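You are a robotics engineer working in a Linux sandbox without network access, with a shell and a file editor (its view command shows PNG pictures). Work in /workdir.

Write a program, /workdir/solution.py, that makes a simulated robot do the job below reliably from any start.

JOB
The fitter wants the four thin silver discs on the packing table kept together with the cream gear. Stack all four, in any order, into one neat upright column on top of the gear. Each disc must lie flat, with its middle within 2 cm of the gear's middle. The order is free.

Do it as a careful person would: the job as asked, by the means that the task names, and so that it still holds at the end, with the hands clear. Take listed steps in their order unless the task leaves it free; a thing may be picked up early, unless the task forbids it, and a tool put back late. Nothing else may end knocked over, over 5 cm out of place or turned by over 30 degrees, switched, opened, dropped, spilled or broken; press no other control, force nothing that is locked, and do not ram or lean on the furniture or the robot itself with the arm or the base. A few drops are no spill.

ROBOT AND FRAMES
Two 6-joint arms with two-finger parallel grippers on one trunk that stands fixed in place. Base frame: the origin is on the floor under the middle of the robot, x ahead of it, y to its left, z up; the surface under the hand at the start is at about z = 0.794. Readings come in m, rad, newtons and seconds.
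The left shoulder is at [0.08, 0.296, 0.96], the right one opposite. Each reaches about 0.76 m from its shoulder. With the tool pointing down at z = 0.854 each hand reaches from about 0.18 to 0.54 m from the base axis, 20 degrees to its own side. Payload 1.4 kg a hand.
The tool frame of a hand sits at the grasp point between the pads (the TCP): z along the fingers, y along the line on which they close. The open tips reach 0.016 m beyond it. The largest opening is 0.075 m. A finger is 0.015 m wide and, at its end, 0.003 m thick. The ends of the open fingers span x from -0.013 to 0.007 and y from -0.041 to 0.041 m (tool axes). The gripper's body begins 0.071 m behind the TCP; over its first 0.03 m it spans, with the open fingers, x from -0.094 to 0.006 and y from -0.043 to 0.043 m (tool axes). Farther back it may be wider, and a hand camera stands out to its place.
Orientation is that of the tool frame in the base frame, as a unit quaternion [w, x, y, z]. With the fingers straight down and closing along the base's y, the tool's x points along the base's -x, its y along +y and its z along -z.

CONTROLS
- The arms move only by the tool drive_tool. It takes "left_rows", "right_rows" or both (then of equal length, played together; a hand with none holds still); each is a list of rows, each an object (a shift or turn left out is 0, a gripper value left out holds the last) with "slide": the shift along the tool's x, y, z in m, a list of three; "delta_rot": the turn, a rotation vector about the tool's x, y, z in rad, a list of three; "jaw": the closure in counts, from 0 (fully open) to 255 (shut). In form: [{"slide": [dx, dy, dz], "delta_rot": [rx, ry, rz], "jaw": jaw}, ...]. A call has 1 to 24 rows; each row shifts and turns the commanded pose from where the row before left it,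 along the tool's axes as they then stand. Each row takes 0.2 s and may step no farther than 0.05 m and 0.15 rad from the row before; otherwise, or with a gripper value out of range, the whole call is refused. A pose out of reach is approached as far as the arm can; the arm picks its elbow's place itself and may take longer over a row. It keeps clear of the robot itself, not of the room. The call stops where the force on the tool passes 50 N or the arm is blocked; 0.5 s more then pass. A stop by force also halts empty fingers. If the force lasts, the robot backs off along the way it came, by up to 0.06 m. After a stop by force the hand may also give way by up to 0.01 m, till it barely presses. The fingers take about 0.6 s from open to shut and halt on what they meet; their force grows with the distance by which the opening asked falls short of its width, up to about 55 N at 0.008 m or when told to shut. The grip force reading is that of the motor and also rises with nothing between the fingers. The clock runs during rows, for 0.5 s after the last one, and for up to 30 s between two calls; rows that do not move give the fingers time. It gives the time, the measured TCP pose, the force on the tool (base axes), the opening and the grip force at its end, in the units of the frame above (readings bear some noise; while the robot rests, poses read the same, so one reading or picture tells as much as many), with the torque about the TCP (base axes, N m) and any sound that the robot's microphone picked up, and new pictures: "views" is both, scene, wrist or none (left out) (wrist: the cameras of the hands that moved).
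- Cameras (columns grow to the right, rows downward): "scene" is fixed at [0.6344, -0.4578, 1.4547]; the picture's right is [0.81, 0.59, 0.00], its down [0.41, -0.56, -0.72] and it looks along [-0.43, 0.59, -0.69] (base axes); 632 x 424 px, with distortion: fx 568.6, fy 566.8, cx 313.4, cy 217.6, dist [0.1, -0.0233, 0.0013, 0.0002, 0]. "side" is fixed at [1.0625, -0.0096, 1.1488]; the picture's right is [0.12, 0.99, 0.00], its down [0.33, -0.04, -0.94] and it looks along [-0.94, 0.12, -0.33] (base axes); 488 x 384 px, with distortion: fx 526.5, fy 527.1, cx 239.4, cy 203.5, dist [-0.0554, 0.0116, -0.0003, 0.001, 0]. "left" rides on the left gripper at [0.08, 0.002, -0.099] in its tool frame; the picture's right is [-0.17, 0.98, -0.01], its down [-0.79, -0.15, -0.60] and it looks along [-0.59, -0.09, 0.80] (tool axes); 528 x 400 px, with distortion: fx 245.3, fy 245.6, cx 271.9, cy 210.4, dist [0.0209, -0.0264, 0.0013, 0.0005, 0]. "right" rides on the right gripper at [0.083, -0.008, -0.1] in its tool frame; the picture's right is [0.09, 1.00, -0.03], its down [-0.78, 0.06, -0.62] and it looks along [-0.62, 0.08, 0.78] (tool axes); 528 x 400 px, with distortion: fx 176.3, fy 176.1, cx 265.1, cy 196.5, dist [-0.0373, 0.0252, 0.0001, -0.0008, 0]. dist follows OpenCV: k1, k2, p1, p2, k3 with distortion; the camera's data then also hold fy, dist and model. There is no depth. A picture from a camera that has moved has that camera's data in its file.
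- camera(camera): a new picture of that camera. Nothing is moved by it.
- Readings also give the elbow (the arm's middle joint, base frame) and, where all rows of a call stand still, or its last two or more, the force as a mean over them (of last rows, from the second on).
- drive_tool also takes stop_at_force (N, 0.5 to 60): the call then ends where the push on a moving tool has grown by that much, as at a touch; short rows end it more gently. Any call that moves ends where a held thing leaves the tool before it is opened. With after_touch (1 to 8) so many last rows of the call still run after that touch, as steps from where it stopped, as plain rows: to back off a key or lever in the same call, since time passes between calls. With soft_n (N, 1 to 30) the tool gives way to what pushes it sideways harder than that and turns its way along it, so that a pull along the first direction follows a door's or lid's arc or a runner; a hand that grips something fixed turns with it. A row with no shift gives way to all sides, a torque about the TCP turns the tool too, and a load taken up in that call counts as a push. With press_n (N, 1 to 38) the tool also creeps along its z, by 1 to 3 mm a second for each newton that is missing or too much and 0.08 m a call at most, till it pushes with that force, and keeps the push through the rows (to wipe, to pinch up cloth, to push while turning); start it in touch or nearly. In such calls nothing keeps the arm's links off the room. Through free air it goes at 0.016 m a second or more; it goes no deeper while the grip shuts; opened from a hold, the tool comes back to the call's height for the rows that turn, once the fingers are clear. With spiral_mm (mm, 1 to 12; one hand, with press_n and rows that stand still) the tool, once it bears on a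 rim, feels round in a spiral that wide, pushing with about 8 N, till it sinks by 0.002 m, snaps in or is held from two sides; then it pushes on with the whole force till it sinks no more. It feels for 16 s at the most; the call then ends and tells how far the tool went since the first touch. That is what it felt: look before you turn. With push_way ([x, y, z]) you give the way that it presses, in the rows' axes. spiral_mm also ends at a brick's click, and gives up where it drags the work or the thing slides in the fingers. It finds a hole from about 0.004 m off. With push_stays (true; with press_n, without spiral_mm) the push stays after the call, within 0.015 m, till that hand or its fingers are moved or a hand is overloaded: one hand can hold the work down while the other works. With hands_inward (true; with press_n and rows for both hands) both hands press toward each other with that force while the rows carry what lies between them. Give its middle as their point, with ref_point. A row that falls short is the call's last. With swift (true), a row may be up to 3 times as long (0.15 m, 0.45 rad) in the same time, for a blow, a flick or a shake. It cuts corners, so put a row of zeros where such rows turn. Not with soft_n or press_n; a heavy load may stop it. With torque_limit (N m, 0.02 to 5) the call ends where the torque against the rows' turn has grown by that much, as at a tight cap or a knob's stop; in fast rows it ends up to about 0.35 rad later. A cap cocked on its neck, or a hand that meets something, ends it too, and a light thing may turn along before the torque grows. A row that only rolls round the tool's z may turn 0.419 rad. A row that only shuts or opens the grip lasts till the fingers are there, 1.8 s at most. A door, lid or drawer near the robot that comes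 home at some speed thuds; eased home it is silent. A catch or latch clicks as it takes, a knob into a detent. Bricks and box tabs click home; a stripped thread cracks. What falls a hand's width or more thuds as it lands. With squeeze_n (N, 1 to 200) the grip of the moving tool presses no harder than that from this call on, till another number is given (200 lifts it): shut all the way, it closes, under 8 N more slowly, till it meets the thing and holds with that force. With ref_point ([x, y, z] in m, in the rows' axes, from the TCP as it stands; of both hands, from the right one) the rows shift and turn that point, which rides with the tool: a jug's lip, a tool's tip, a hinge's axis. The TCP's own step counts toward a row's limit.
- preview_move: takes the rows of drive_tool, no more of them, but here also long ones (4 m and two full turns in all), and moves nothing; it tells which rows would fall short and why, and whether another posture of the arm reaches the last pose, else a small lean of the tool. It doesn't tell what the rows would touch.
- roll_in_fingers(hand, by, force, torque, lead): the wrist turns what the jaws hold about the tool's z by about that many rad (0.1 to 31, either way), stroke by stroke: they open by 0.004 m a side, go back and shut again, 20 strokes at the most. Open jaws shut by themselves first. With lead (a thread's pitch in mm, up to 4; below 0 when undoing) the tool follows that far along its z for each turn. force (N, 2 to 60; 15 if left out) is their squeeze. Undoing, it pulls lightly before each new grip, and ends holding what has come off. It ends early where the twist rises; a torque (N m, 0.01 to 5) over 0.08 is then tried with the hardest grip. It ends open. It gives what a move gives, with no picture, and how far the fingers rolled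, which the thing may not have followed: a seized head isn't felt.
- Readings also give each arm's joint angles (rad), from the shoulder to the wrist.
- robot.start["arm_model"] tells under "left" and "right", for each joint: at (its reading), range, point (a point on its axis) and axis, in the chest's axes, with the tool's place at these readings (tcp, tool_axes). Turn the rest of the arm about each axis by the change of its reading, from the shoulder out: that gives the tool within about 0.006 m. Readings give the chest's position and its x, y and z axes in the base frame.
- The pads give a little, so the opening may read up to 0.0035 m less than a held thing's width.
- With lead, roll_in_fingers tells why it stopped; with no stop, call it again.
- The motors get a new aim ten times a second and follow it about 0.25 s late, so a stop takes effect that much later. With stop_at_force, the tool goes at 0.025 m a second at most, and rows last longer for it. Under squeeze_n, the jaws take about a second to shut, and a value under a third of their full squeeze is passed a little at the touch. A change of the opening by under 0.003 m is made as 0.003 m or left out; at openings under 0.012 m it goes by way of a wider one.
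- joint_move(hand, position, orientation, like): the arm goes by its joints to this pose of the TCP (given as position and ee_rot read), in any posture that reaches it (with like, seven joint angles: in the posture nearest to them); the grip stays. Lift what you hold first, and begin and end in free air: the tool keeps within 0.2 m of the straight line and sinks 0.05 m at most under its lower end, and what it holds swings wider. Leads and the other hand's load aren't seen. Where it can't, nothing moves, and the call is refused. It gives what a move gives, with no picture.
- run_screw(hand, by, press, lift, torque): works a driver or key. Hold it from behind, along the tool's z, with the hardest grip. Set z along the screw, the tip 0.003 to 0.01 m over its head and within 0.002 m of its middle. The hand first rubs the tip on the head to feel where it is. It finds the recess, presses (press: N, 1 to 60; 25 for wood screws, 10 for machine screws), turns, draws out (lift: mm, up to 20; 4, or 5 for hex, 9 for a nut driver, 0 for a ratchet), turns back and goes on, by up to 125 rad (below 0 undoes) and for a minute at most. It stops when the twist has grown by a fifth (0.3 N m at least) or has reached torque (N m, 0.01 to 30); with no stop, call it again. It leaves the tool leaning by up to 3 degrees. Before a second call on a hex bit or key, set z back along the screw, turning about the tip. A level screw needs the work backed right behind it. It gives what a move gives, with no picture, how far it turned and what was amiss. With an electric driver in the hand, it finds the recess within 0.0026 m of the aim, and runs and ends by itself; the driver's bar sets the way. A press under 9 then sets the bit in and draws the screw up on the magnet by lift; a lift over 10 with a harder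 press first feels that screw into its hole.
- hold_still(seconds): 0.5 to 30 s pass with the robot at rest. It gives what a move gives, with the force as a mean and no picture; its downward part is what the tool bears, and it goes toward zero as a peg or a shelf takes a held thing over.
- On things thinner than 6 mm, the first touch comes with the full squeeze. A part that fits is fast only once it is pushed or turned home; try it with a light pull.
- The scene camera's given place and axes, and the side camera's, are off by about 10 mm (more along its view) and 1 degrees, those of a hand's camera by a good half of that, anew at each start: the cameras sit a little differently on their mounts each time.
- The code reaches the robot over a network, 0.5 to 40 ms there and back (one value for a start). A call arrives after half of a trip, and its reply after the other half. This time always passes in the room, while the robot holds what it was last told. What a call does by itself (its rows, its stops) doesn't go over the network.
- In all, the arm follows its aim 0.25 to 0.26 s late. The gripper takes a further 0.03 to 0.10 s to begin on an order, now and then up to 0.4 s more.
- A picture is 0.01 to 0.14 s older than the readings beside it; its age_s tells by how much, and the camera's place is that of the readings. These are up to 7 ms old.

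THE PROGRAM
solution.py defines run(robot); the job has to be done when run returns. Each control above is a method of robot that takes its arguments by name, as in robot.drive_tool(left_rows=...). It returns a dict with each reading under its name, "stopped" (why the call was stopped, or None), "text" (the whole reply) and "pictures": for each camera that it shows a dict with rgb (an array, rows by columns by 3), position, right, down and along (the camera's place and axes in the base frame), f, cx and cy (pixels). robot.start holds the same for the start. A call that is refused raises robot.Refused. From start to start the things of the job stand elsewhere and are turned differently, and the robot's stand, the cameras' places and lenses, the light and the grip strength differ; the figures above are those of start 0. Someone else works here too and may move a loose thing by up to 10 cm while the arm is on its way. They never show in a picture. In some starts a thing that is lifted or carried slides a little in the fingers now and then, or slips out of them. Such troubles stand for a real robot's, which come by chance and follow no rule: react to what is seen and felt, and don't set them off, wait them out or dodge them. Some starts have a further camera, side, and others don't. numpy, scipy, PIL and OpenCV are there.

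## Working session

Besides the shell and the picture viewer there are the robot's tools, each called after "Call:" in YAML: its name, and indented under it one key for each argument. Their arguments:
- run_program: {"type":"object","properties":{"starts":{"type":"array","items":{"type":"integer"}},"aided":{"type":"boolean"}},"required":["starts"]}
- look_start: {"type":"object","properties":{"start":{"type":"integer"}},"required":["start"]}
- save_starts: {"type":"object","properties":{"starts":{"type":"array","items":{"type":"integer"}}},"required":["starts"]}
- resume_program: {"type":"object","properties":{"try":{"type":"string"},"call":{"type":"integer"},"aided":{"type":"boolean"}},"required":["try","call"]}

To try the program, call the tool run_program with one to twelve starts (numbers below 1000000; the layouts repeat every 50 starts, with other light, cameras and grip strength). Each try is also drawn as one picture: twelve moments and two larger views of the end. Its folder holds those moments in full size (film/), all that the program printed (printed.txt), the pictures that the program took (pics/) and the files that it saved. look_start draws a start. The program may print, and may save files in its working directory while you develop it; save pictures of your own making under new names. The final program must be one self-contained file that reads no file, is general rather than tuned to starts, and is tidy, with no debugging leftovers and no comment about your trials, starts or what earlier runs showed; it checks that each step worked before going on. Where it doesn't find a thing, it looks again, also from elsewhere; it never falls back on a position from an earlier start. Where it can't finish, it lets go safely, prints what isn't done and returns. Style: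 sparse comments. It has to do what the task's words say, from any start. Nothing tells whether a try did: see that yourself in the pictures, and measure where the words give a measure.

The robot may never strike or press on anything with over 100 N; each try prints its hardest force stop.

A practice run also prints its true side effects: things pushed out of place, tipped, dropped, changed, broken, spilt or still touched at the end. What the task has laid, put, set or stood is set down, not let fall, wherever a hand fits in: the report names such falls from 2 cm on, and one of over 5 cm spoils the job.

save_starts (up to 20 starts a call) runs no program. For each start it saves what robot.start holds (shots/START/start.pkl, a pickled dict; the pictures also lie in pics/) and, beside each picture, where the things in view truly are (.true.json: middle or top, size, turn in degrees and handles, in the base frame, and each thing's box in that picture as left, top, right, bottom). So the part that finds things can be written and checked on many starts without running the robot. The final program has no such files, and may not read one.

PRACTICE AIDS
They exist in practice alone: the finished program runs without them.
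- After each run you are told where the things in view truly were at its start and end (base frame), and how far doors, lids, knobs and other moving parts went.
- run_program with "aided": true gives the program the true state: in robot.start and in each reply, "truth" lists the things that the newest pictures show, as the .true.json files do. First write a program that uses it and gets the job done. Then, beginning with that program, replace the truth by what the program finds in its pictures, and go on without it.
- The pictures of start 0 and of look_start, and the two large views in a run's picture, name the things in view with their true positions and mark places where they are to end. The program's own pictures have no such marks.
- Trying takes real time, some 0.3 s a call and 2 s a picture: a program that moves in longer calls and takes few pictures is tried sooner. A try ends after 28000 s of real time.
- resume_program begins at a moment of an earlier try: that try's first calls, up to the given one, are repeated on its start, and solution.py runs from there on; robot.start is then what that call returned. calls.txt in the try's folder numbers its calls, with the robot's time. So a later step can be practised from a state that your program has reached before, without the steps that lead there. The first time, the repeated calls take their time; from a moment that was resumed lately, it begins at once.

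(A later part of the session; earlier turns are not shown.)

```bash
cd /workdir/dev && sed -n 800,1150p final.py
```

```text
        arm.move(tips[best], axes[best], within=0.025)
        return arm.picture()

    def slants(self, thing):
        """How a thing may lie: flat or, if it is a disc, propped on a neighbour."""
        yield np.zeros(2)
        for t in self.things:
            if thing.kind == "disc" and norm(t.xy - thing.xy) < t.radius + DISC_R + 0.01:
                yield 0.35 * unit((t.xy - thing.xy)[::-1] * [1, -1])

    def find(self, arm, thing):
        """Measure a thing of the map with the hand camera; returns it as it now lies."""
        self.things.remove(thing)
        self.dismissed.append(thing)
        for height, veer in ((LOOK_H, 0.0), (0.18, 0.5), (0.18, -0.5)):
            view = self.look_at(arm, thing.xy, height, veer)
            found = self.note(TopView(view, thing.xy, (0.25, 0.25), arm.table), FAIR)
            for seen in sorted(found, key=lambda t: norm(t.xy - thing.xy)):
                if seen.kind != thing.kind or norm(seen.xy - thing.xy) > 0.15:
                    continue
                self.things = [t for t in self.things if t.kind != seen.kind or norm(t.xy - seen.xy) > 0.025]
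                if arm.acquire(view, seen, self.slants(seen)):
                    shift = arm.target[:2] - seen.xy
                    for t in found:
                        t.xy = t.xy + shift
                    seen.doubt = FINE
                    self.things.append(seen)
                    self.dismissed.remove(thing)
                    if seen.kind == "gear":
                        seen.score = 1.0
                        self.recount(sum(t.kind == "disc" and t.score > LIKELY for t in found))
                    return seen
        raise Setback(f"the {thing.kind} is not where it was thought to be")

    def recount(self, on_table):
        """Discs that are seen elsewhere are not in the column."""
        while self.column and len(self.column) + on_table + bool(self.hold) > DISCS:
            self.column.remove(max(self.column))

    # -------- planning

    def is_open(self, xy):
        return (norm(self.open_places - xy) < 0.01).any()

    def clearance(self, arm, points, thing):
        """For each set of points, the least gap to the robot's beam and to all but this thing."""
        gaps = [(np.abs(points) - BEAM).max(-1)]
        for t in self.things:
            if t is not thing:
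                top = arm.table + (self.column_top if t.kind == "gear" else t.height)
                gaps.append(np.maximum(norm(points[..., :2] - t.xy) - t.radius, points[..., 2] - top))
        return np.min(gaps, axis=(0, -1))

    def stances(self, arm, thing):
        """The tip's place at a thing, with the cost and the tool axes of each lean and heading."""
        axes = attitude(*(grid.ravel() for grid in np.meshgrid(bearing(thing.xy - arm.chain.foot) + VEERS, LEANS)))
        tip = np.r_[thing.xy, arm.table + COLUMN_H * (thing.kind == "gear")]
        bend = arm.bend(tip, axes) * (arm.bend(tip + 0.03 * UP, axes) > 0.68)
        shake = np.where(bend > 0.68, 8 * np.maximum(1.35 - bend, 0) ** 2, np.inf)  # a straight arm jerks
        cost = shake + crowding(self.clearance(arm, tip + arm.outline(STRADDLE) @ axes.transpose(0, 2, 1), thing))
        cost = cost.reshape(len(LEANS), -1) + VEERS ** 2 + 3 * LEANS[:, None] ** 2 + arm.distance(thing)
        return tip, cost, axes.reshape(*cost.shape, 3, 3)

    def costs(self, arm, thing):
        return self.stances(arm, thing)[1].min(1)

    def stance(self, arm, thing, lean):
        tip, cost, axes = self.stances(arm, thing)
        for i in np.argsort(cost[lean]):
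            if np.isfinite(cost[lean, i]) and arm.may_descend(tip, axes[lean, i]):
                return axes[lean, i]
        raise Setback(f"the hand finds no room at the {thing.kind}")

    def pulls(self, arm, disc):
        """Shifts that bring a disc nearer or into the open, each with its cost."""
        middle = np.r_[disc.xy, arm.table - DISC_R]  # this low, only the gaps in the plane count
        length = np.clip(arm.distance(disc) - 0.57, 0.06, 0.12)
        far = arm.distance(disc) > 0.6
        for turn in np.radians(range(-40, 41, 20) if far else range(-100, 101, 20)):
            pull = length * level(bearing(arm.chain.foot - disc.xy) + turn)
            gaps = self.clearance(arm, middle + np.linspace(0, 1, 7)[:, None, None] * pull, disc) - DISC_R
            is_open = self.is_open(disc.xy + pull[:2])
            if gaps.min() >= min(gaps[0] - 0.001, 0.012) and (is_open or far):
                yield pull, turn ** 2 + crowding(gaps[-1] - 0.015) + 3 * (not is_open)

    def drag_way(self, arm, disc):
        """The best way to drag a disc: its cost, the tool axes, the tip's place from the disc, the pull."""
        outward_way = bearing(disc.xy - arm.chain.foot)
        veers, leans, spins = np.radians(np.meshgrid(range(-30, 31, 15), range(24, 67, 3), (-90, 90))).reshape(3, -1)
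        options = attitude(outward_way + veers, leans, spins)
        lower_finger = -TIP[0] * options[..., 0] - (AJAR / 2 + 0.002) * options[..., 1] * np.sign(options[:, 2:, 1])
        spots = DISC_H * UP - 0.005 * level(outward_way) - lower_finger
        tips = np.r_[disc.xy, arm.table] + spots
        bend = arm.bend(tips, options)
        strain = veers ** 2 + leans ** 4 + 4 * np.maximum(0.85 - bend, 0) ** 2
        usable = np.flatnonzero(bend)
        hands = tips[usable, None] + arm.outline(AJAR) @ options[usable].transpose(0, 2, 1)
        ways = [(np.inf, None, None, None)]
        for pull, cost in self.pulls(arm, disc):
            gaps = self.clearance(arm, np.hstack([hands + s * pull for s in np.linspace(0, 1.1, 6)]), disc)
            costs = DRAG_COST + cost + crowding(gaps - 0.004) + strain[usable]
            ways += [(c, options[i], spots[i], pull) for c, i in zip(costs, usable)]
        return min(ways, key=lambda way: way[0])

    def plans(self, arms, discs):
        """The cheapest way toward the gear for each disc."""
        placing = {arm: self.costs(arm, self.gear) for arm in self.arms}
        least = np.min(list(placing.values()))
        for disc in discs:
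            plans = []
            for arm in arms:
                costs = self.costs(arm, disc) + np.minimum(placing[arm], least + RELAY_COST)
                plans.append(Plan(costs.min(), arm, disc, costs.argmin()))
            if min(plan.cost for plan in plans) > least + DRAG_COST:
                plans += [Plan(least + self.drag_way(arm, disc)[0], arm, disc) for arm in arms]
            yield min(plans, key=lambda plan: (plan.cost, plan.arm.distance(disc)))

    # -------- handling

    def drag(self, arm, disc):
        """Draw a disc along with a fingertip on its top; on its side the hand reaches farther."""
        _, axes, spot, pull = self.drag_way(arm, disc)
        ahead = level(bearing(axes[:, 2]))
        arm.grip(AJAR)
        arm.move(arm.target + spot + 0.08 * UP - 0.05 * ahead, axes)
        arm.loosen(XY, 0.004)
        arm.sight("disc")
        arm.move(arm.target + spot + 0.05 * UP - 0.015 * ahead, axes)
        for height in (0.03, 0.015):
            arm.nudge(arm.target + spot + height * (UP - 0.3 * ahead) - arm.tip, axes)
            arm.loosen(XY, 0.002)
            arm.sight("disc")
        arm.lower(lambda: arm.target + spot, axes, to_touch=True)
        give = 0.065 * arm.distance(disc) ** 2  # of the soft joints, under a few newtons
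        arm.nudge(give * (0.6 * unit(pull) - UP))
        arm.nudge(pull, stride=0.004)
        disc.xy, disc.doubt = (arm.tip - spot)[:2], FAIR
        arm.nudge(give * (2 * UP - 0.9 * unit(pull)))
        arm.rise(LOOK_H)
        arm.grip(OPEN)

    def grasp(self, arm, place, axes, lean, on_table):
        """Close the fingertips on the rim of the disc at that place."""
        short = level(bearing(axes[:, 2])) * np.interp(LEANS[lean], np.radians([12, 45]), [0.005, 0])
        aim = place - short - arm.target
        arm.grip(STRADDLE)
        arm.lower(lambda: arm.target + aim, axes, to_touch=on_table)
        arm.grip(0)
        if not arm.holds_disc():
            raise Setback("the fingers missed the disc")
        slide = (arm.tip - arm.target - aim) * [1, 1, 0]  # the disc goes along with part of it
        offset = (short - 0.4 * slide) @ arm.axes * [1, 0, 1]
        self.hold = Hold(arm, lean, offset, place[:2], flat=norm(arm.belief[SLANT]) < 0.15)

    def pick(self, arm, disc, lean):
        axes = self.stance(arm, disc, lean)
        arm.move(arm.target + 0.06 * UP + 0.03 * axes[:, 2] / axes[2, 2], axes)
        arm.sight("disc")
        for height in (0.055, 0.03):
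            arm.nudge(arm.target + height * UP - arm.tip, axes)
            arm.sight("disc")
        self.grasp(arm, arm.target, axes, lean, on_table=True)
        arm.felt_table()
        self.things.remove(disc)
        self.recount(0)
        arm.rise(CARRY_H)

    def check_hold(self, view):
        hold, arm = self.hold, self.hold.arm
        if not arm.holds_disc():
            raise Setback("the disc slipped out")
        expected = arm.tip + arm.axes @ hold.offset
        for slant_doubt in (0.04, 0.3):
            place, slant, quality = arm.disc_near(view, expected, [0.003, 0.003, 0.001], slant_doubt)
            if quality > GOOD_FIT:
                hold.offset, hold.flat = (place - arm.tip) @ arm.axes * [1, 0, 1], slant < 0.3
                break
        if not hold.flat:
            raise Setback("the disc has tilted in the fingers")

    def put_aside(self):
        """Set the held disc down where it can be taken again with a grip that suits the gear."""
        arm, origin = self.hold.arm, self.hold.origin
        way = self.gear.xy - origin
        places = [origin + s * way + side * unit(way[::-1] * [1, -1])
                  for side in (0, 0.05, -0.05, 0.1, -0.1) for s in np.linspace(0, 1, 6)]
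        spots = [Thing("disc", xy, DISC_R, DISC_H) for xy in places
                 if self.is_open(xy) and all(norm(xy - t.xy) > t.radius + 0.05 for t in self.things)]
        spots = [spot for spot in spots if self.costs(arm, spot)[self.hold.lean] < 5]
        plan = min(self.plans(self.arms, spots), key=lambda plan: plan.cost, default=None)
        self.set_down(plan.disc.xy if plan else origin)

    def set_down(self, xy):
        arm, disc = self.hold.arm, Thing("disc", xy, DISC_R, DISC_H, doubt=FAIR)
        axes = self.stance(arm, disc, self.hold.lean)
        arm.move(np.r_[xy, arm.table + CARRY_H], axes)
        arm.lower(lambda: np.r_[xy, arm.table], axes, to_touch=True)
        self.things.append(disc)
        self.release(arm)

    def stack(self):
        hold, arm, gear = self.hold, self.hold.arm, self.gear
        axes = self.stance(arm, gear, hold.lean)
        arm.move(np.r_[gear.xy, arm.table + CARRY_H], axes)
        arm.turn_to(gear, 0.015)
        gear.doubt = FAIR  # a setback, or the last disc, calls for a new look from above

        def seat():
            return arm.target + (self.column_top + HOVER) * UP - arm.axes @ hold.offset

        self.check_hold(arm.sight("gear"))
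        arm.nudge(seat() + 0.02 * UP - arm.tip, axes)
        self.check_hold(arm.sight("gear"))
        if arm.lower(seat, axes, to_touch=False):
            arm.nudge(0.022 * UP)  # takes the press off
        self.column.append(np.inf)
        self.release(arm)
        place = self.inspect(arm)
        gear.xy = arm.target[:2]
        if self.column[-1] > NEAT and self.reseats < 3:
            self.reseats += 1
            self.grasp(arm, place - 0.002 * UP, axes, hold.lean, on_table=False)
            self.hold.origin = hold.origin
            self.column.pop()
            arm.rise(CARRY_H)
        if len(self.column) < DISCS:
            gear.doubt = FINE

    def release(self, arm):
        if self.hold and self.hold.arm is arm:
            self.hold = None
        if 0.002 < arm.width < STRADDLE - 0.003:
            arm.grip(STRADDLE)
        arm.rise(CARRY_H)
        if arm.width < OPEN - 0.003:
            arm.grip(OPEN)

    def inspect(self, arm):
        """Measure the disc just set down; returns its place."""
        view = arm.sight("gear")
        view.free *= cv2.erode(view.rgb.min(2), np.ones((5, 5))) < 243  # no rim shows white on white
        seat = arm.target + (self.column_top - DISC_H) * UP
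        place, slant, quality = arm.disc_near(view, seat, [0.006, 0.006, 0.004], 0.03)
        if quality < GOOD_FIT + 0.12 or slant > 0.1 or abs(place[2] - seat[2]) > 1.8 * DISC_H:
            raise Setback("the disc is not seen lying flat on the column")
        self.column[-1] = norm((place - seat)[:2])
        return np.r_[place[:2], seat[2]]

    # -------- the whole

    def step(self):
        if self.gear.doubt > FINE:
            arm = self.hold.arm if self.hold else min(self.arms, key=lambda a: a.distance(self.gear) + 0.1 * a.parked)
            self.find(arm, self.gear)
            if self.column[-1:] == [np.inf] and not self.hold:
                self.inspect(arm)
        elif self.hold:
            self.deliver()
        else:
            self.fetch()

    def deliver(self):
        least = min(self.costs(arm, self.gear).min() for arm in self.arms)
        if self.hold.flat and self.costs(self.hold.arm, self.gear)[self.hold.lean] < least + RELAY_COST + 1:
            self.stack()
        else:
            self.put_aside()

    def fetch(self):
        """Take up the next disc; those that need dragging go first, while the column is low."""
        first = min(self.plans(self.arms, self.loose), key=lambda plan: plan.cost - 2 * DRAG_COST * (plan.lean is None))
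        arm, disc = first.arm, self.find(first.arm, first.disc)
        if self.gear is None or self.gear.doubt > FINE:
            return
        plan, best = (next(self.plans(arms, [disc])) for arms in ([arm], self.arms))
        is_news = first.disc.doubt > FINE or norm(disc.xy - first.disc.xy) > 0.04
        if is_news and plan.cost > best.cost + 0.5:
            return
        if not np.isfinite(plan.cost):
            raise Setback("no hand can get at a disc")
        if plan.lean is None:
            self.drag(arm, disc)
        else:
            self.pick(arm, disc, plan.lean)

    def recover(self):
        for arm in self.arms:
            if arm.parked:
                continue
            arm.loosen(JOINTS, 0.01)
            arm.loosen(TABLE, 0.002)
            arm.send([{}])
            if self.hold and self.hold.arm is arm:
                if arm.holds_disc():
                    arm.rise(CARRY_H)
                    continue
                self.things.append(Thing("disc", arm.tip[:2], DISC_R, DISC_H, doubt=ROUGH))
            self.release(arm)

    def work(self):
        self.overview(self.robot.start["pictures"]["scene"])
        upset, most, idle = False, 0, 0
        while idle < 20:
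            try:
                if upset:
                    self.recover()
                upset = False
                if not (self.has_work() or self.search()):
                    return
                self.step()
            except Setback as why:
                print(f"Looking again: {why}.")
                upset = True
            most, idle = max(most, len(self.column)), 0 if len(self.column) > most else idle + 1

    def withdraw(self):
        """Set down what is still held and take both hands clear."""
        with suppress(Setback):
            self.recover()
            if self.hold:
                self.set_down(self.hold.origin)
        if self.hold:
            arm, below = self.hold.arm, np.r_[self.hold.arm.tip[:2], self.hold.arm.table]
            with suppress(Setback):
                arm.lower(lambda: below, None, to_touch=True)
            with suppress(Setback):
                self.release(arm)
        for arm in self.arms:
            with suppress(Setback):
                self.park(arm)

    def outcome(self):
        good = sum(offset < ALLOWED for offset in self.column)
        if self.gear is None:
            return "Not done: the gear was not found."
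        if good < DISCS:
            return f"Not done: only {good} of the {DISCS} discs were seen lying flat in the column on the gear."
        if self.loose:
            return "Not done: a disc still seems to lie on the table."
        return f"Done: {DISCS} discs lie on the gear, at most {1000 * max(self.column):.0f} mm off its middle."


def run(robot):
    job = Job(robot)
    job.work()
    job.withdraw()
    print(job.outcome())
```

```bash
cd /workdir && ls runs | tail -30; cat runs/027_start81/printed.txt | cut -c1-220 | head -40; echo; cut -c1-200 runs/027_start81/dev.txt | head -90
```

```text
018_start31
019_start31
020_start2
021_start2
022_start2
023_start2
024_start20
024_start21
024_start23
024_start24
024_start25
024_start26
024_start27
024_start28
024_start29
024_start30
024_start32
024_start33
027_start34
027_start37
027_start38
027_start39
027_start53
027_start54
027_start55
027_start57
027_start81
027_start82
027_start85
027_start89
Looking again: the disc is no longer where it was.
Looking again: the fingers missed the disc.
Done: 4 discs lie on the gear, at most 5 mm off its middle.

[  0    0.0]  map [gear(0.481,-0.310 s1.00 d0.06) ring(0.714,-0.463 s0.58 d0.06) disc(0.443,-0.473 s0.58 d0.06) disc(0.654,-0.539 s0.54 d0.06) disc(0.660,-0.117 s0.53 d0.06) disc(0.648,-0.273 s0.51 d0
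[  0    0.0]  find  right gear(0.481,-0.310 s1.00 d0.06) 
[  3    5.1]    map [gear(0.466,-0.315 s1.00 d0.03) ring(0.664,-0.476 s0.51 d0.03) disc(0.423,-0.468 s0.47 d0.03) disc(0.611,-0.535 s0.44 d0.03) disc(0.622,-0.283 s0.41 d0.03) disc(0.660,-0.117 s0.53 
[  3    5.1]    sight right gear True q0.96 tgt [ 0.4691 -0.3149  0.7952] sd [12.2  5.9 12.5] h 141.1 tgt-true [-5.9  0.1 13.2] rot [ 0.  -0.3 -0. ] sc [0.    0.021] lens 2 
[  3    5.1]  find  right disc(0.425,-0.468 s0.47 d0.03) 
[  5    8.8]    map [gear(0.469,-0.315 s1.00 d0.01) disc(0.429,-0.479 s0.75 d0.03) disc(0.631,-0.296 s0.50 d0.03) disc(0.616,-0.547 s0.47 d0.03) ring(0.667,-0.475 s0.51 d0.03) disc(0.660,-0.117 s0.53 
[  5    8.8]    sight right disc True q0.92 tgt [ 0.4336 -0.4805  0.7879] sd [5.8 5.2 5.4] h 144.0 tgt-true [0.6 0.5 5.9] rot [-0.6 -1.9 -0. ] sc [-0.002  0.033] lens 3 
[  5    8.8]  pick  right disc(0.434,-0.481 s0.75 d0.01) 0 
[  6    8.8]    stance head-26 lean12
[  8   11.4]    sight right disc True q0.95 tgt [ 0.4335 -0.4794  0.7859] sd [2.9 2.7 3.6] h 101.2 tgt-true [0.5 1.6 3.9] rot [-0.4 -1.9  0.3] sc [-0.002  0.035] lens 4 
[ 10   13.6]    sight right disc False q0.18 tgt [ 0.4329 -0.4791  0.786 ] sd [2.8 2.6 3.8] h 52.5 tgt-true [ 57.9 -10.1   4. ] rot [-0.4 -1.9  0.3] sc [-0.002  0.035] lens 5 
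[ 10   13.6]    SETBACK the disc is no longer where it was
[ 10   13.6]  recover  
[ 13   16.4]  find  right disc(0.660,-0.117 s0.53 d0.06) 
[ 16   22.9]    map [disc(0.636,-0.270 s0.47 d0.03) disc(0.645,-0.115 s0.43 d0.03) gear(0.469,-0.315 s1.00 d0.01) disc(0.621,-0.549 s0.47 d0.03) ring(0.667,-0.475 s0.51 d0.03) disc(0.434,-0.481 s0.75 
[ 16   22.9]    sight right disc True q0.62 tgt [ 0.6266 -0.1226  0.7887] sd [4.7 4.  4.1] h 137.6 tgt-true [-20.4  -4.6   6.7] rot [-0.5  1.9  0.8] sc [-0.003  0.04 ] lens 6 
[ 16   22.9]  pick  right disc(0.627,-0.123 s0.43 d0.01) 6 
[ 17   22.9]    stance head17 lean36
[ 19   25.5]    sight right disc True q0.66 tgt [ 0.6288 -0.1225  0.7877] sd [2.6 1.9 2.8] h 92.8 tgt-true [-18.2  -4.5   5.7] rot [-1.2  2.1  1. ] sc [-0.001  0.042] lens 7 
[ 21   27.7]    sight right disc True q0.73 tgt [ 0.6289 -0.1214  0.7867] sd [2.1 1.1 1.9] h 54.0 tgt-true [-18.1  -3.4   4.7] rot [-0.9  2.6  0.8] sc [0.    0.043] lens 7 
[ 23   29.9]    sight right disc True q0.65 tgt [ 0.6306 -0.1217  0.7849] sd [1.9 0.9 1.4] h 36.4 tgt-true [-16.4  -3.7   2.9] rot [-1.3  3.   0.9] sc [0.006 0.046] lens 7 
[ 23   29.9]    grasp  right [ 0.6306 -0.1217  0.7849] head17 lean36 6 {'on_table': True}
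[ 24   31.8]      grip 0.056 -> 0.0559 tip-tgt [ 0.9  2.5 33.6]
[ 37   41.5]      lowered {'to_touch': True} True tip-goal [ 0.2 -0.1 -4.9] h -4.9 elbow 1.22 
[ 38   45.0]      grip 0 -> 0.0 tip-tgt [ 4.2  6.7 -5.4]
[ 38   45.0]      SETBACK the fingers missed the disc
[ 38   45.0]    SETBACK the fingers missed the disc
[ 38   45.0]  recover  
[ 42   50.5]    grip 0.075 -> 0.075 tip-tgt [-5.3 -0.8 78.6]
[ 42   50.5]  find  right disc(0.434,-0.481 s0.75 d0.01) 
[ 45   57.0]    map [gear(0.469,-0.315 s1.00 d0.01) ring(0.667,-0.477 s0.52 d0.03) disc(0.377,-0.465 s0.67 d0.03) disc(0.623,-0.547 s0.50 d0.03) disc(0.628,-0.290 s0.50 d0.03) disc(0.627,-0.123 s0.43 
[ 45   57.0]    sight right disc True q0.91 tgt [ 0.3703 -0.4619  0.7815] sd [2.7 2.6 3.3] h 140.7 tgt-true [-4.7  7.1 -0.5] rot [1.3 2.2 1. ] sc [0.008 0.047] lens 7 
[ 45   57.0]  pick  right disc(0.370,-0.462 s0.67 d0.01) 0 
[ 46   57.0]    stance head-28 lean12
[ 48   59.7]    sight right disc True q0.89 tgt [ 0.3722 -0.4675  0.7796] sd [1.6 1.2 2.7] h 84.8 tgt-true [-2.8  1.5 -2.4] rot [0.3 2.  1.8] sc [0.011 0.048] lens 7 
[ 50   61.7]    sight right disc True q0.90 tgt [ 0.3739 -0.467   0.7805] sd [1.3 0.9 2.2] h 62.4 tgt-true [-1.1  2.  -1.5] rot [0.1 1.  2.1] sc [0.009 0.047] lens 7 
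[ 52   63.8]    sight right disc True q0.90 tgt [ 0.3745 -0.4671  0.7809] sd [1.2 0.5 1.7] h 28.9 tgt-true [-0.5  1.9 -1.1] rot [-0.1  0.4  2.1] sc [0.008 0.046] lens 7 
[ 52   63.8]    grasp  right [ 0.3745 -0.4671  0.7809] head-28 lean12 0 {'on_table': True}
[ 53   65.7]      grip 0.056 -> 0.0559 tip-tgt [-2.3 -1.2 27. ]
[ 65   74.4]      lowered {'to_touch': True} True tip-goal [-0.1 -0.1 -0.8] h -0.8 elbow 1.97 
[ 67   77.8]      grip 0 -> 0.0388 tip-tgt [-3.3  2.3 -0.6]
[ 69   80.9]  stack  
[ 70   80.9]    stance head-2 lean12
[ 72   83.8]    sight right gear True q0.94 tgt [ 0.4724 -0.3127  0.7814] sd [1.9 0.9 2.2] h 70.8 tgt-true [-2.6  2.3 -0.6] rot [-0.2  0.5  2.1] sc [0.009 0.052] lens 7 
[ 72   83.8]    disc_near q0.90 shift [ 0.7  0.  -0.6] slant 3.0 true tilt 0
[ 74   85.9]    sight right gear True q0.93 tgt [ 0.4725 -0.3124  0.7819] sd [1.7 0.6 2.1] h 47.7 tgt-true [-2.5  2.6 -0.1] rot [-0.2  0.4  2.1] sc [0.009 0.046] lens 7 
[ 74   85.9]    disc_near q0.96 shift [ 0.7  0.3 -0.4] slant 2.4 true tilt 0
[ 79   89.7]    lowered {'to_touch': False} False tip-goal [-0.5  0.4 -0.1] h 24.9 elbow 1.64 ('TRUEHOVER', [-3.0, 1.0, 3.7], 0)
[ 80   91.0]    grip 0.056 -> 0.0558 tip-tgt [-6.2  0.4 24.6]
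[ 83   94.8]    grip 0.075 -> 0.0746 tip-tgt [-11.2   0.7  76.8]
[ 83   94.8]    inspect  right 
[ 84   95.5]      sight right gear True q0.94 tgt [ 0.4723 -0.3131  0.7825] sd [2.  1.  2.3] h 76.2 tgt-true [-2.7  1.9  0.5] rot [-0.1  0.4  2.1] sc [0.009 0.046] lens 7 
[ 84   95.5]      disc_near q0.96 shift [-2.4 -0.2 -1.3] slant 0.7 true tilt 0
[ 84   95.5]    COLUMN [([-3.0, 0.0, 2.0], 0)] gear [0.475, -0.315, 0.793] -> [2.4]
[ 84   95.5]  find  right disc(0.621,-0.287 s0.50 d0.03) 
[ 87  100.1]    map [ring(0.689,-0.463 s0.69 d0.03) disc(0.627,-0.123 s0.43 d0.01) disc(0.636,-0.528 s0.45 d0.03) disc(0.638,-0.274 s0.44 d0.03) gear(0.472,-0.313 s1.00 d0.01)]
[ 87  100.1]    sight right disc True q0.69 tgt [ 0.6425 -0.275   0.7811] sd [3.8 2.7 2.5] h 145.4 tgt-true [-0.5  3.  -0.9] rot [-0.5 -0.4  2. ] sc [0.008 0.048] lens 7 
[ 87  100.1]  pick  right disc(0.642,-0.275 s0.44 d0.01) 6 
[ 88  100.1]    stance head2 lean36
[ 90  102.8]    sight right disc True q0.81 tgt [ 0.6427 -0.2744  0.7796] sd [1.8 1.2 1.7] h 97.3 tgt-true [-0.3  3.6 -2.4] rot [-1.  -0.2  1.9] sc [0.007 0.051] lens 7 
[ 92  105.1]    sight right disc True q0.86 tgt [ 0.6431 -0.2759  0.7795] sd [1.4 0.5 1.1] h 51.8 tgt-true [ 0.1  2.1 -2.5] rot [-1.4  0.   1.9] sc [0.007 0.052] lens 7 
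[ 94  106.9]    sight right disc True q0.88 tgt [ 0.6434 -0.2763  0.7795] sd [1.2 0.4 0.8] h 31.2 tgt-true [ 0.4  1.7 -2.5] rot [-1.7  0.2  1.9] sc [0.006 0.053] lens 7 
[ 94  106.9]    grasp  right [ 0.6434 -0.2763  0.7795] head2 lean36 6 {'on_table': True}
[ 95  109.0]      grip 0.056 -> 0.0558 tip-tgt [ 3.7  1.4 30.9]
[106  117.4]      lowered {'to_touch': True} True tip-goal [ 0.1  0.6 -0.1] h -0.1 elbow 1.23 
[108  120.3]      grip 0 -> 0.0382 tip-tgt [ 5.1 -0.2  0.2]
[110  123.6]  stack  
[111  123.6]    stance head-2 lean36
[114  127.4]    sight right gear True q0.95 tgt [ 0.4734 -0.315   0.78  ] sd [2.9 0.7 2.6] h 65.1 tgt-true [-1.6  0.  -2. ] rot [-1.6  0.2  1.9] sc [0.006 0.035] lens 7 
[114  127.4]    disc_near q0.68 shift [-3.9  0.1 -1.2] slant 1.7 true tilt 1
[116  129.3]    sight right gear True q0.94 tgt [ 0.4729 -0.3145  0.7804] sd [2.6 0.6 2.1] h 55.2 tgt-true [-2.1  0.5 -1.6] rot [-1.6 -0.   1.9] sc [0.006 0.033] lens 7 
[116  129.3]    disc_near q0.81 shift [2.4 0.4 0.4] slant 1.8 true tilt 1
[121  133.3]    lowered {'to_touch': False} False tip-goal [ 0.8 -1.3  1.1] h 30.9 elbow 2.14 ('TRUEHOVER', [0.0, -1.0, 4.7], 1)
[122  134.7]    grip 0.056 -> 0.0563 tip-tgt [ 3.  -0.2 30.5]
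[124  137.3]    grip 0.075 -> 0.075 tip-tgt [ 0.2 -0.2 66.8]
[124  137.3]    inspect  right 
[125  138.0]      sight right gear True q0.94 tgt [ 0.473  -0.3131  0.781 ] sd [2.4 0.7 2.1] h 66.4 tgt-true [-2.   1.9 -1. ] rot [-1.6 -0.2  1.9] sc [0.006 0.035] lens 7 
[125  138.0]      disc_near q0.84 shift [ 2.2 -0.9 -2.3] slant 1.0 true tilt 0
[125  138.0]    COLUMN [([-4.0, 0.0, 2.0], 0), ([0.0, -1.0, 7.0], 0)] gear [0.475, -0.315, 0.793] -> [2.4 2.3]
[125  138.0]  find  right disc(0.627,-0.123 s0.43 d0.01) 
[128  143.9]    map [disc(0.653,-0.107 s0.49 d0.03) ring(0.694,-0.464 s0.69 d0.03) disc(0.641,-0.529 s0.45 d0.03) gear(0.473,-0.313 s1.00 d0.01)]
[128  143.9]    sight right disc True q0.72 tgt [ 0.6623 -0.1053  0.7798] sd [3.9 3.3 2.9] h 147.3 tgt-true [ 4.3  1.7 -2.2] rot [-0.9 -1.5  2.1] sc [0.005 0.035] lens 7 
[128  143.9]  drag  right disc(0.662,-0.105 s0.49 d0.01) 
[129  148.5]    grip 0.025 -> 0.0252 tip-tgt [-101.2  -39.9  146.4]
[131  153.0]    pic tip [ 0.6241 -0.1268  0.8675] aim-tip [0.1 2.6 3.4] [0.658, -0.107, 0.784] 0
[131  153.0]    sight right disc True q0.82 tgt [ 0.6571 -0.1089  0.7789] sd [1.8 1.8 2.2] h 88.6 tgt-true [-0.9 -1.9 -3.1] rot [-1.  -1.2  2.2] sc [0.006 0.033] lens 7 
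[134  156.2]    pic tip [ 0.6571 -0.1145  0.8263] aim-tip [-0.1 -0.8 -9.9] [0.658, -0.107, 0.784] 0
[134  156.2]    sight right disc True q0.89 tgt [ 0.6572 -0.1115  0.7792] sd [0.8 0.9 1.6] h 47.1 tgt-true [-0.8 -4.5 -2.8] rot [-1.3 -1.2  1.8] sc [0.006 0.032] lens 7 
[136  158.0]    pic tip [ 0.6569 -0.115   0.8009] aim-tip [ 4.5 -2.1 -3.7] [0.658, -0.107, 0.784] 0
[136  158.0]    sight right disc True q0.88 tgt [ 0.6577 -0.1127  0.7804] sd [0.4 0.9 1.4] h 20.6 tgt-true [-0.3 -5.7 -1.6] rot [-1.4 -1.2  1.8] sc [0.005 0.031] lens 7 
```

```bash
cd /workdir/dev && cat harness.py | head -120; cat mkresume.py; cat ed.py
```

```text
# ================= DEV HARNESS =================
import pickle as _pk, traceback as _tb, time as _time, copy as _copy
np.set_printoptions(precision=4, suppress=True, linewidth=220)
_S = dict(calls=[], truth=None, f=None, t=0, depth=0)
def _log(*a):
    print('[%3d %6.1f]' % (len(_S['calls']), _S['t']), '  ' * _S['depth'], *a, file=_S['f'], flush=True)
class _Rob:
    def __init__(s, r):
        s.r = r; s.start = r.start; s.Refused = r.Refused; _S['truth'] = r.start.get('truth')
    def __getattr__(s, name):
        def call(**kw):
            try:
                rep = getattr(s.r, name)(**kw)
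            except s.r.Refused as e:
                _S['calls'].append((name, kw, str(e))); _log('REFUSED', e); raise
            _S['calls'].append((name, kw, rep)); _S['t'] = rep.get('t', _S['t'])
            if 'truth' in rep: _S['truth'] = rep['truth']
            odd = {k: v for k, v in rep.items() if not k.startswith(('left_', 'right_', 'chest')) and 'joints allow' not in k and name != 'preview_move' and k not in ('t', 'text', 'pictures', 'truth', 'stopped', 'taken')}
            if rep.get('stopped') or odd: _log('NOTE', odd)
            return rep
        return call
def _mm(v): return np.round(np.asarray(v) * 1e3, 1)
def _near(name, p):
    c = [t for t in (_S['truth'] or []) if name in t['name']]
    return min(c, key=lambda t: norm(np.array(t['centre']) - p)) if c else None
def _fmt(a):
    if isinstance(a, Arm): return a.side
    if isinstance(a, Thing): return '%s(%.3f,%.3f s%.2f d%.2f)' % (a.kind, *a.xy, a.score, a.doubt)
    if isinstance(a, (list, tuple)): return '[' + ' '.join(_fmt(x) for x in a) + ']'
    if isinstance(a, (View, TopView, dict)) or callable(a): return ''
    if isinstance(a, np.ndarray) and a.shape == (3, 3): return 'head%.0f lean%.0f' % (np.degrees(bearing(a[:, 2])), np.degrees(np.arccos(-a[2, 2])))
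    if isinstance(a, float): return '%.4f' % a
    return str(a)
def _wrap(cls, name, post=None, pre=True):
    if not hasattr(cls, name): return
    f = getattr(cls, name)
    def g(self, *a, **k):
        if pre: _log(name, _fmt(self) if isinstance(self, Arm) else '', *map(_fmt, a), k or '')
        _S['depth'] += 1
        try: r = f(self, *a, **k)
        except Setback as e:
            if pre: _log('SETBACK', e)
            raise
        finally: _S['depth'] -= 1
        if post: post(self, r, *a, **k)
        return r
    setattr(cls, name, g)
def _wrapf(name):
    f = globals()[name]
    def g(*a):
        r = f(*a); _S['q'] = r[2]; _S['fit'] = (name, a, r)
        if 'onfit' in _S: _S['onfit'](name, a, r)
        return r
    globals()[name] = g
_wrapf('fit_rim'); _wrapf('fit_gear')
def _p_sight(a, r, x, P, q):
    kind = 'disc' if _S['fit'][0] == 'fit_rim' else 'gear'
    t = _near(kind, a.target)
    _log('sight', a.side, kind, r, 'q%.2f' % q, 'tgt', a.target, 'sd', _mm(np.sqrt(np.diag(a.spread)[:3])), 'h', _mm(a.tip[2] - a.table),
         'tgt-true', _mm(a.target - np.r_[t['centre'][:2], t['foot_top_z'][0]]) if t else '', 'rot', np.degrees(a.J[3:] @ a.belief[JOINTS]).round(1), 'sc', a.belief[11:].round(3), 'lens', len(a.lens_readings), 'SLANT %.0f true %s' % (np.degrees(norm(a.belief[SLANT])), t and t['tilt']) if norm(a.belief[SLANT]) > .02 or (t and t['tilt']) else '')
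def _p_near(a, r, view, place, *rest):
    t = _near('disc', place + 0.01 * UP)
    _log('disc_near q%.2f' % r[2], 'shift', _mm(r[0] - place), 'slant', np.degrees(r[1]).round(1), 'true tilt', t and t['tilt'])
def _p_state(j, r, *a, **k):
    g = _near('gear', np.zeros(3))
    if g: _log('COLUMN', [(_mm(np.array(t['centre']) - np.r_[g['centre'][:2], g['foot_top_z'][1]]).tolist(), t['tilt']) for t in sorted(_S['truth'], key=lambda t: t['centre'][2]) if 'disc' in t['name'] and norm(np.array(t['centre']) - g['centre']) < 0.06], 'gear', g['centre'], '->', _mm(j.column))
_wrap(Arm, 'accept', _p_sight, False)
_wrap(Arm, 'disc_near', _p_near, False)
def _p_lower(a, r, goal, axes, **k):
    t, g = _near('disc', a.tip + .05 * UP), _near('gear', a.tip)
    _log('lowered', k, r, 'tip-goal', _mm(a.tip - goal()), 'h', _mm(a.tip[2] - a.table), 'elbow %.2f' % a.q[2],
         ('TRUEHOVER', _mm(np.array(t['centre']) - g['centre'] - [0, 0, 0.0133 + 0.005 * len(_S['job'].column)]).tolist(), t['tilt']) if t and g and not k['to_touch'] else '')
_wrap(Arm, 'lower', _p_lower, False)
_wrap(Job, '__init__', lambda j, r, *a: _S.update(job=j), False)
_wrap(Arm, 'grip', lambda a, r, w, *x: _log('grip', w, '->', a.width, 'tip-tgt', _mm(a.tip - a.target)), False)
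_wrap(Job, 'note', lambda j, r, *a, **k: _log('map', _fmt(j.things)), False)
_wrap(Job, 'inspect', _p_state)
_wrap(Job, 'stance', lambda j, r, *a: _log('stance', _fmt(r)), False)
def _p_pic(a, r):
    if a.width < 0.03:
        t = _near('disc', a.tip); _log('pic tip', a.tip, 'aim-tip', _mm(a.aim_tip - a.tip), t and t['centre'], t and t['tilt'])
_wrap(Arm, 'picture', _p_pic, False)
for _n in ('survey', 'find', 'pick', 'stack', 'recover', 'drag', 'put_aside', 'set_down', 'search', 'grasp', 'withdraw'): _wrap(Job, _n)
_run = run
def run(robot):
    _S['f'] = open(_S.get('out', 'dev.txt'), 'w'); t0 = _time.process_time()
    try: _run(_Rob(robot))
    except Exception: _log(_tb.format_exc()); print(_tb.format_exc()[-600:])
    _log('cpu', _time.process_time() - t0)
    if 'out' not in _S: _pk.dump((robot.start, _S['calls']), open('log.pkl', 'wb'))
# usage: mkresume.py RUN NCOLUMN -> hook_resume.py
import sys,pickle
s,c=pickle.load(open('/workdir/runs/%s/log.pkl'%sys.argv[1],'rb'))
open('hook_resume.py','w').write('''
_run2 = run
def run(robot):
    st = dict(robot.start); st['arm_model'] = %r
    st['pictures'] = {c: robot.camera(camera=c)['pictures'][c] for c in %r}
    st.setdefault('chest position', %r); st.setdefault('chest axes', %r)
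    class W:
        start = st; Refused = robot.Refused
        def __getattr__(s, n): return getattr(robot, n)
    init = Job.__init__
    def i2(j, r): init(j, r); j.column = [0.001] * %d
    Job.__init__ = i2
    _run2(W())
'''%(s['arm_model'],list(s['pictures']),s['chest position'],s['chest axes'],int(sys.argv[2])))
def edit(f,*pairs):
    s=open(f).read()
    for a,b in pairs:
        assert s.count(a)==1,(f,s.count(a),a)
        s=s.replace(a,b)
    open(f,'w').write(s)
def between(f,a,b,new):
    s=open(f).read(); i=s.index(a); j=s.index(b,i) if b else len(s); open(f,'w').write(s[:i]+new+s[j:])
```

```bash
cd /workdir/dev && cat replay.py; cut -c1-200 ../runs/027_start81/dev.txt | sed -n 90,220p | grep -v "map \|disc_near\|pic tip"
```

```text
# usage: replay.py RUN [cur]  -> replays logged replies through the run's (or current) solution, draws fits
import sys,pickle,os,numpy as np,cv2
run_dir='/workdir/runs/'+sys.argv[1]
src=open('/workdir/solution.py' if 'cur' in sys.argv else run_dir+'/solution.py').read()
import types
m=types.ModuleType('sol');sys.modules['sol']=m;G=m.__dict__;exec(src,G)
start,calls=pickle.load(open(run_dir+'/log.pkl','rb'))
class Fake:
    class Refused(Exception):pass
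    def __init__(s): s.start=start;s.i=0
    def __getattr__(s,n):
        def call(**kw):
            name,k,rep=calls[s.i];s.i+=1
            if isinstance(rep,str): raise s.Refused(rep)
            return rep
        return call
tiles=[]
def onfit(name,a,r):
    view=a[0]
    if name=='fit_rim': o0,o1=a[1](a[2],G['RIM']),a[1](r[0],G['RIM'])
    else:
        w=np.vstack([G['GEAR_R']*G['CIRCLE'],G['GEAR_R']*G['CIRCLE']+G['WHEEL_H']*G['UP']]);o0,o1=a[1](a[2],w),a[1](r[0],w)
    c=o1.mean(0);h=max(np.ptp(o1,axis=0).max()*0.85,20);k=110/h
    M=np.array([[k,0,110-k*c[0]],[0,k,110-k*c[1]]])
    im=cv2.warpAffine(view.rgb*(0.6+0.4*view.free[...,None]),M,(220,220),flags=cv2.INTER_CUBIC).clip(0,255).astype(np.uint8)[...,::-1].copy()
    for o,col in((o0[::4],(255,0,0)),(o1[::2],(0,0,255))):
        for p in o: cv2.circle(im,tuple(np.round(M@np.r_[p,1]).astype(int).tolist()),1,col,-1)
    cv2.putText(im,'%d q%.2f'%(len(G['_S']['calls']),r[2]),(2,12),0,.45,(0,255,0),1);tiles.append(im)
G['_S']['out']='/workdir/dev/replay.txt';G['_S']['onfit']=onfit
G['run'](Fake())
while len(tiles)%8: tiles.append(np.zeros((220,220,3),np.uint8))
rows=[np.hstack(tiles[i:i+8]) for i in range(0,len(tiles),8)]
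for i in range(0,len(rows),5): cv2.imwrite('/workdir/dev/fits%d.png'%(i//5),np.vstack(rows[i:i+5]))
print(len(tiles),'tiles')
[136  158.0]    sight right disc True q0.88 tgt [ 0.6577 -0.1127  0.7804] sd [0.4 0.9 1.4] h 20.6 tgt-true [-0.3 -5.7 -1.6] rot [-1.4 -1.2  1.8] sc [0.005 0.031] lens 7 
[147  166.3]    lowered {'to_touch': True} True tip-goal [ 8.1  3.2 -1.3] h 11.6 elbow 0.98 
[154  178.6]    grip 0.075 -> 0.075 tip-tgt [-86.8 -35.3 151.8]
[154  178.6]  find  right disc(0.627,-0.124 s0.49 d0.03) 
[156  183.3]    sight right disc True q0.74 tgt [ 0.6088 -0.1308  0.7815] sd [2.8 2.6 2.9] h 142.2 tgt-true [-1.2 -1.8 -0.5] rot [-1.1 -0.8  1.9] sc [0.005 0.033] lens 7 
[156  183.3]  pick  right disc(0.609,-0.131 s0.52 d0.01) 5 
[157  183.3]    stance head17 lean32
[159  186.0]    sight right disc True q0.78 tgt [ 0.6089 -0.1305  0.779 ] sd [1.5 1.3 1.9] h 96.2 tgt-true [-1.1 -1.5 -3. ] rot [-1.4  0.   1.7] sc [0.004 0.035] lens 7 
[161  188.3]    sight right disc True q0.85 tgt [ 0.61   -0.1293  0.7791] sd [1.1 0.7 1.3] h 52.0 tgt-true [-0.  -0.3 -2.9] rot [-1.2  0.2  1.7] sc [0.004 0.038] lens 7 
[163  190.1]    sight right disc True q0.84 tgt [ 0.611  -0.1294  0.7781] sd [1.  0.6 0.9] h 35.3 tgt-true [ 1.  -0.4 -3.9] rot [-1.5  0.4  1.8] sc [0.005 0.039] lens 7 
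[163  190.1]    grasp  right [ 0.611  -0.1294  0.7781] head17 lean32 5 {'on_table': True}
[164  192.2]      grip 0.056 -> 0.0559 tip-tgt [ 3.1 -0.1 33.1]
[175  200.6]      lowered {'to_touch': True} True tip-goal [-0.6  0.6  1.7] h 1.7 elbow 1.15 
[177  203.4]      grip 0 -> 0.0388 tip-tgt [5.7 2.7 1.8]
[179  206.7]  stack  
[180  206.7]    stance head-2 lean32
[183  210.8]    sight right gear True q0.91 tgt [ 0.4743 -0.3135  0.7791] sd [2.7 0.8 2.7] h 65.1 tgt-true [-0.7  1.5 -2.9] rot [-1.3  0.3  1.8] sc [0.002 0.051] lens 7 
[185  212.6]    sight right gear True q0.95 tgt [ 0.4736 -0.3139  0.78  ] sd [2.4 0.7 2.3] h 59.1 tgt-true [-1.4  1.1 -2. ] rot [-1.3  0.1  1.8] sc [0.002 0.041] lens 7 
[195  220.3]    lowered {'to_touch': False} False tip-goal [ 0.5 -0.1 -0.5] h 34.5 elbow 2.04 ('TRUEHOVER', [1.0, 1.0, 2.7], 2)
[196  221.7]    grip 0.056 -> 0.0558 tip-tgt [ 4.9 -0.3 34.4]
[198  224.3]    grip 0.075 -> 0.0748 tip-tgt [ 3.3 -0.5 72.1]
[198  224.3]    inspect  right 
[199  225.0]      sight right gear True q0.96 tgt [ 0.4731 -0.3142  0.7807] sd [2.3 0.8 2.3] h 71.4 tgt-true [-1.9  0.8 -1.3] rot [-1.3 -0.1  1.8] sc [0.002 0.039] lens 7 
[199  225.0]    COLUMN [([-4.0, 0.0, 2.0], 0), ([0.0, -1.0, 7.0], 0), ([1.0, 1.0, 12.0], 0)] gear [0.475, -0.315, 0.793] -> [2.4 2.3 2.1]
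[199  225.0]  find  right disc(0.641,-0.529 s0.45 d0.03) 
[202  230.6]    sight right disc True q0.90 tgt [ 0.6497 -0.5489  0.7809] sd [3.6 3.1 2.7] h 147.3 tgt-true [-0.3 -0.9 -1.1] rot [-1.3  0.2  1.8] sc [0.002 0.038] lens 7 
[202  230.6]  drag  right disc(0.650,-0.549 s0.46 d0.01) 
[203  235.4]    grip 0.025 -> 0.0238 tip-tgt [-81.9  51.3 147.4]
[205  239.9]    sight right disc True q0.93 tgt [ 0.6507 -0.5485  0.7831] sd [1.8 1.8 2.2] h 88.0 tgt-true [ 0.7 -0.5  1.1] rot [-0.9  0.8  1.7] sc [0.003 0.037] lens 7 
[208  243.0]    sight right disc True q0.97 tgt [ 0.6537 -0.5456  0.7839] sd [0.7 1.  1.4] h 41.4 tgt-true [3.7 2.4 1.9] rot [-0.7  0.8  2.3] sc [0.003 0.037] lens 7 
[210  244.9]    sight right disc True q0.98 tgt [ 0.6539 -0.5458  0.7842] sd [0.5 0.9 1.2] h 28.4 tgt-true [3.9 2.2 2.2] rot [-0.8  0.8  2.2] sc [0.003 0.037] lens 7 
[221  253.1]    lowered {'to_touch': True} True tip-goal [ 7.4 -3.9 -2.3] h 10.6 elbow 0.88 
[227  265.3]    grip 0.075 -> 0.0746 tip-tgt [-93.1  47.7 154.3]
[227  265.3]  find  right disc(0.614,-0.528 s0.46 d0.03) 
[229  269.9]    sight right disc True q0.94 tgt [ 0.5906 -0.512   0.7828] sd [2.6 2.5 2.8] h 142.5 tgt-true [-4.4  5.   0.8] rot [-0.4  1.2  2.3] sc [0.004 0.037] lens 7 
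[229  269.9]  pick  right disc(0.591,-0.512 s0.49 d0.01) 5 
[230  269.9]    stance head-22 lean32
[232  272.4]    sight right disc True q0.97 tgt [ 0.5916 -0.5125  0.7831] sd [1.4 1.2 1.8] h 94.0 tgt-true [-3.4  4.5  1.1] rot [-0.6  1.3  2.2] sc [0.004 0.037] lens 7 
[234  274.6]    sight right disc True q0.97 tgt [ 0.5926 -0.5131  0.7826] sd [1.1 0.6 1.1] h 51.6 tgt-true [-2.4  3.9  0.6] rot [-0.8  1.1  2.2] sc [0.004 0.037] lens 7 
[236  276.4]    sight right disc True q0.94 tgt [ 0.5932 -0.5143  0.7822] sd [1.  0.4 0.9] h 32.8 tgt-true [-1.8  2.7  0.2] rot [-1.   1.1  2.2] sc [0.004 0.037] lens 7 
[236  276.4]    grasp  right [ 0.5932 -0.5143  0.7822] head-22 lean32 5 {'on_table': True}
[237  278.4]      grip 0.056 -> 0.0556 tip-tgt [ 3.1  0.5 32.5]
[249  287.3]      lowered {'to_touch': True} True tip-goal [-0.1  0.1 -2.6] h -2.6 elbow 1.18 
[251  290.1]      grip 0 -> 0.0382 tip-tgt [ 6.  -2.7 -2.2]
[253  293.4]  stack  
[254  293.4]    stance head-2 lean32
[257  297.6]    sight right gear True q0.93 tgt [ 0.4736 -0.3123  0.7801] sd [2.8 0.7 2.7] h 63.0 tgt-true [-1.4  2.7 -1.9] rot [-1.3  0.6  2.2] sc [0.006 0.041] lens 7 
[259  299.3]    sight right gear True q0.95 tgt [ 0.4726 -0.3126  0.7809] sd [2.4 0.7 2.4] h 65.1 tgt-true [-2.4  2.4 -1.1] rot [-1.4  0.4  2.2] sc [0.006 0.038] lens 7 
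[264  303.3]    lowered {'to_touch': False} False tip-goal [-1.1  0.5  0.3] h 39.3 elbow 2.07 ('TRUEHOVER', [2.0, 1.0, 2.7], 1)
[265  304.7]    grip 0.056 -> 0.0563 tip-tgt [-2.2  0.3 39.2]
[267  307.3]    grip 0.075 -> 0.075 tip-tgt [-2.1  0.2 69.1]
[267  307.3]    inspect  right 
[268  308.0]      sight right gear True q0.94 tgt [ 0.4726 -0.3135  0.7813] sd [2.4 0.7 2.3] h 68.7 tgt-true [-2.4  1.5 -0.7] rot [-1.3  0.2  2.3] sc [0.006 0.033] lens 7 
[268  308.0]    COLUMN [([-4.0, 0.0, 2.0], 0), ([0.0, -1.0, 7.0], 0), ([1.0, 1.0, 12.0], 0), ([2.0, 1.0, 17.0], 0)] gear [0.475, -0.315, 0.793] -> [2.4 2.3 2.1 4.7]
[268  308.0]  find  right gear(0.473,-0.313 s1.00 d0.03) 
[271  312.9]    sight right gear True q0.94 tgt [ 0.4714 -0.3143  0.782 ] sd [3.4 2.1 3.2] h 147.1 tgt-true [-3.6  0.7 -0. ] rot [-0.2  0.1  2.6] sc [0.006 0.029] lens 7 
[271  312.9]  search  
[273  315.2]  withdraw  
[273  315.2]    recover  
[273  315.2]  cpu 19.805550774
```

```bash
cd /workdir/dev && time python replay.py ../runs/027_start81 2>&1 | tail -3; ls -la fits*.png
```

```text
Looking again: the fingers missed the disc.
Done: 4 discs lie on the gear, at most 5 mm off its middle.
64 tiles
-rw-r--r-- 1 agent agent 2184553 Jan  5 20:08 fits0.png
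-rw-r--r-- 1 agent agent  969946 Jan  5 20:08 fits1.png
real	0m20.084s
user	0m29.340s
sys	0m0.411s
```

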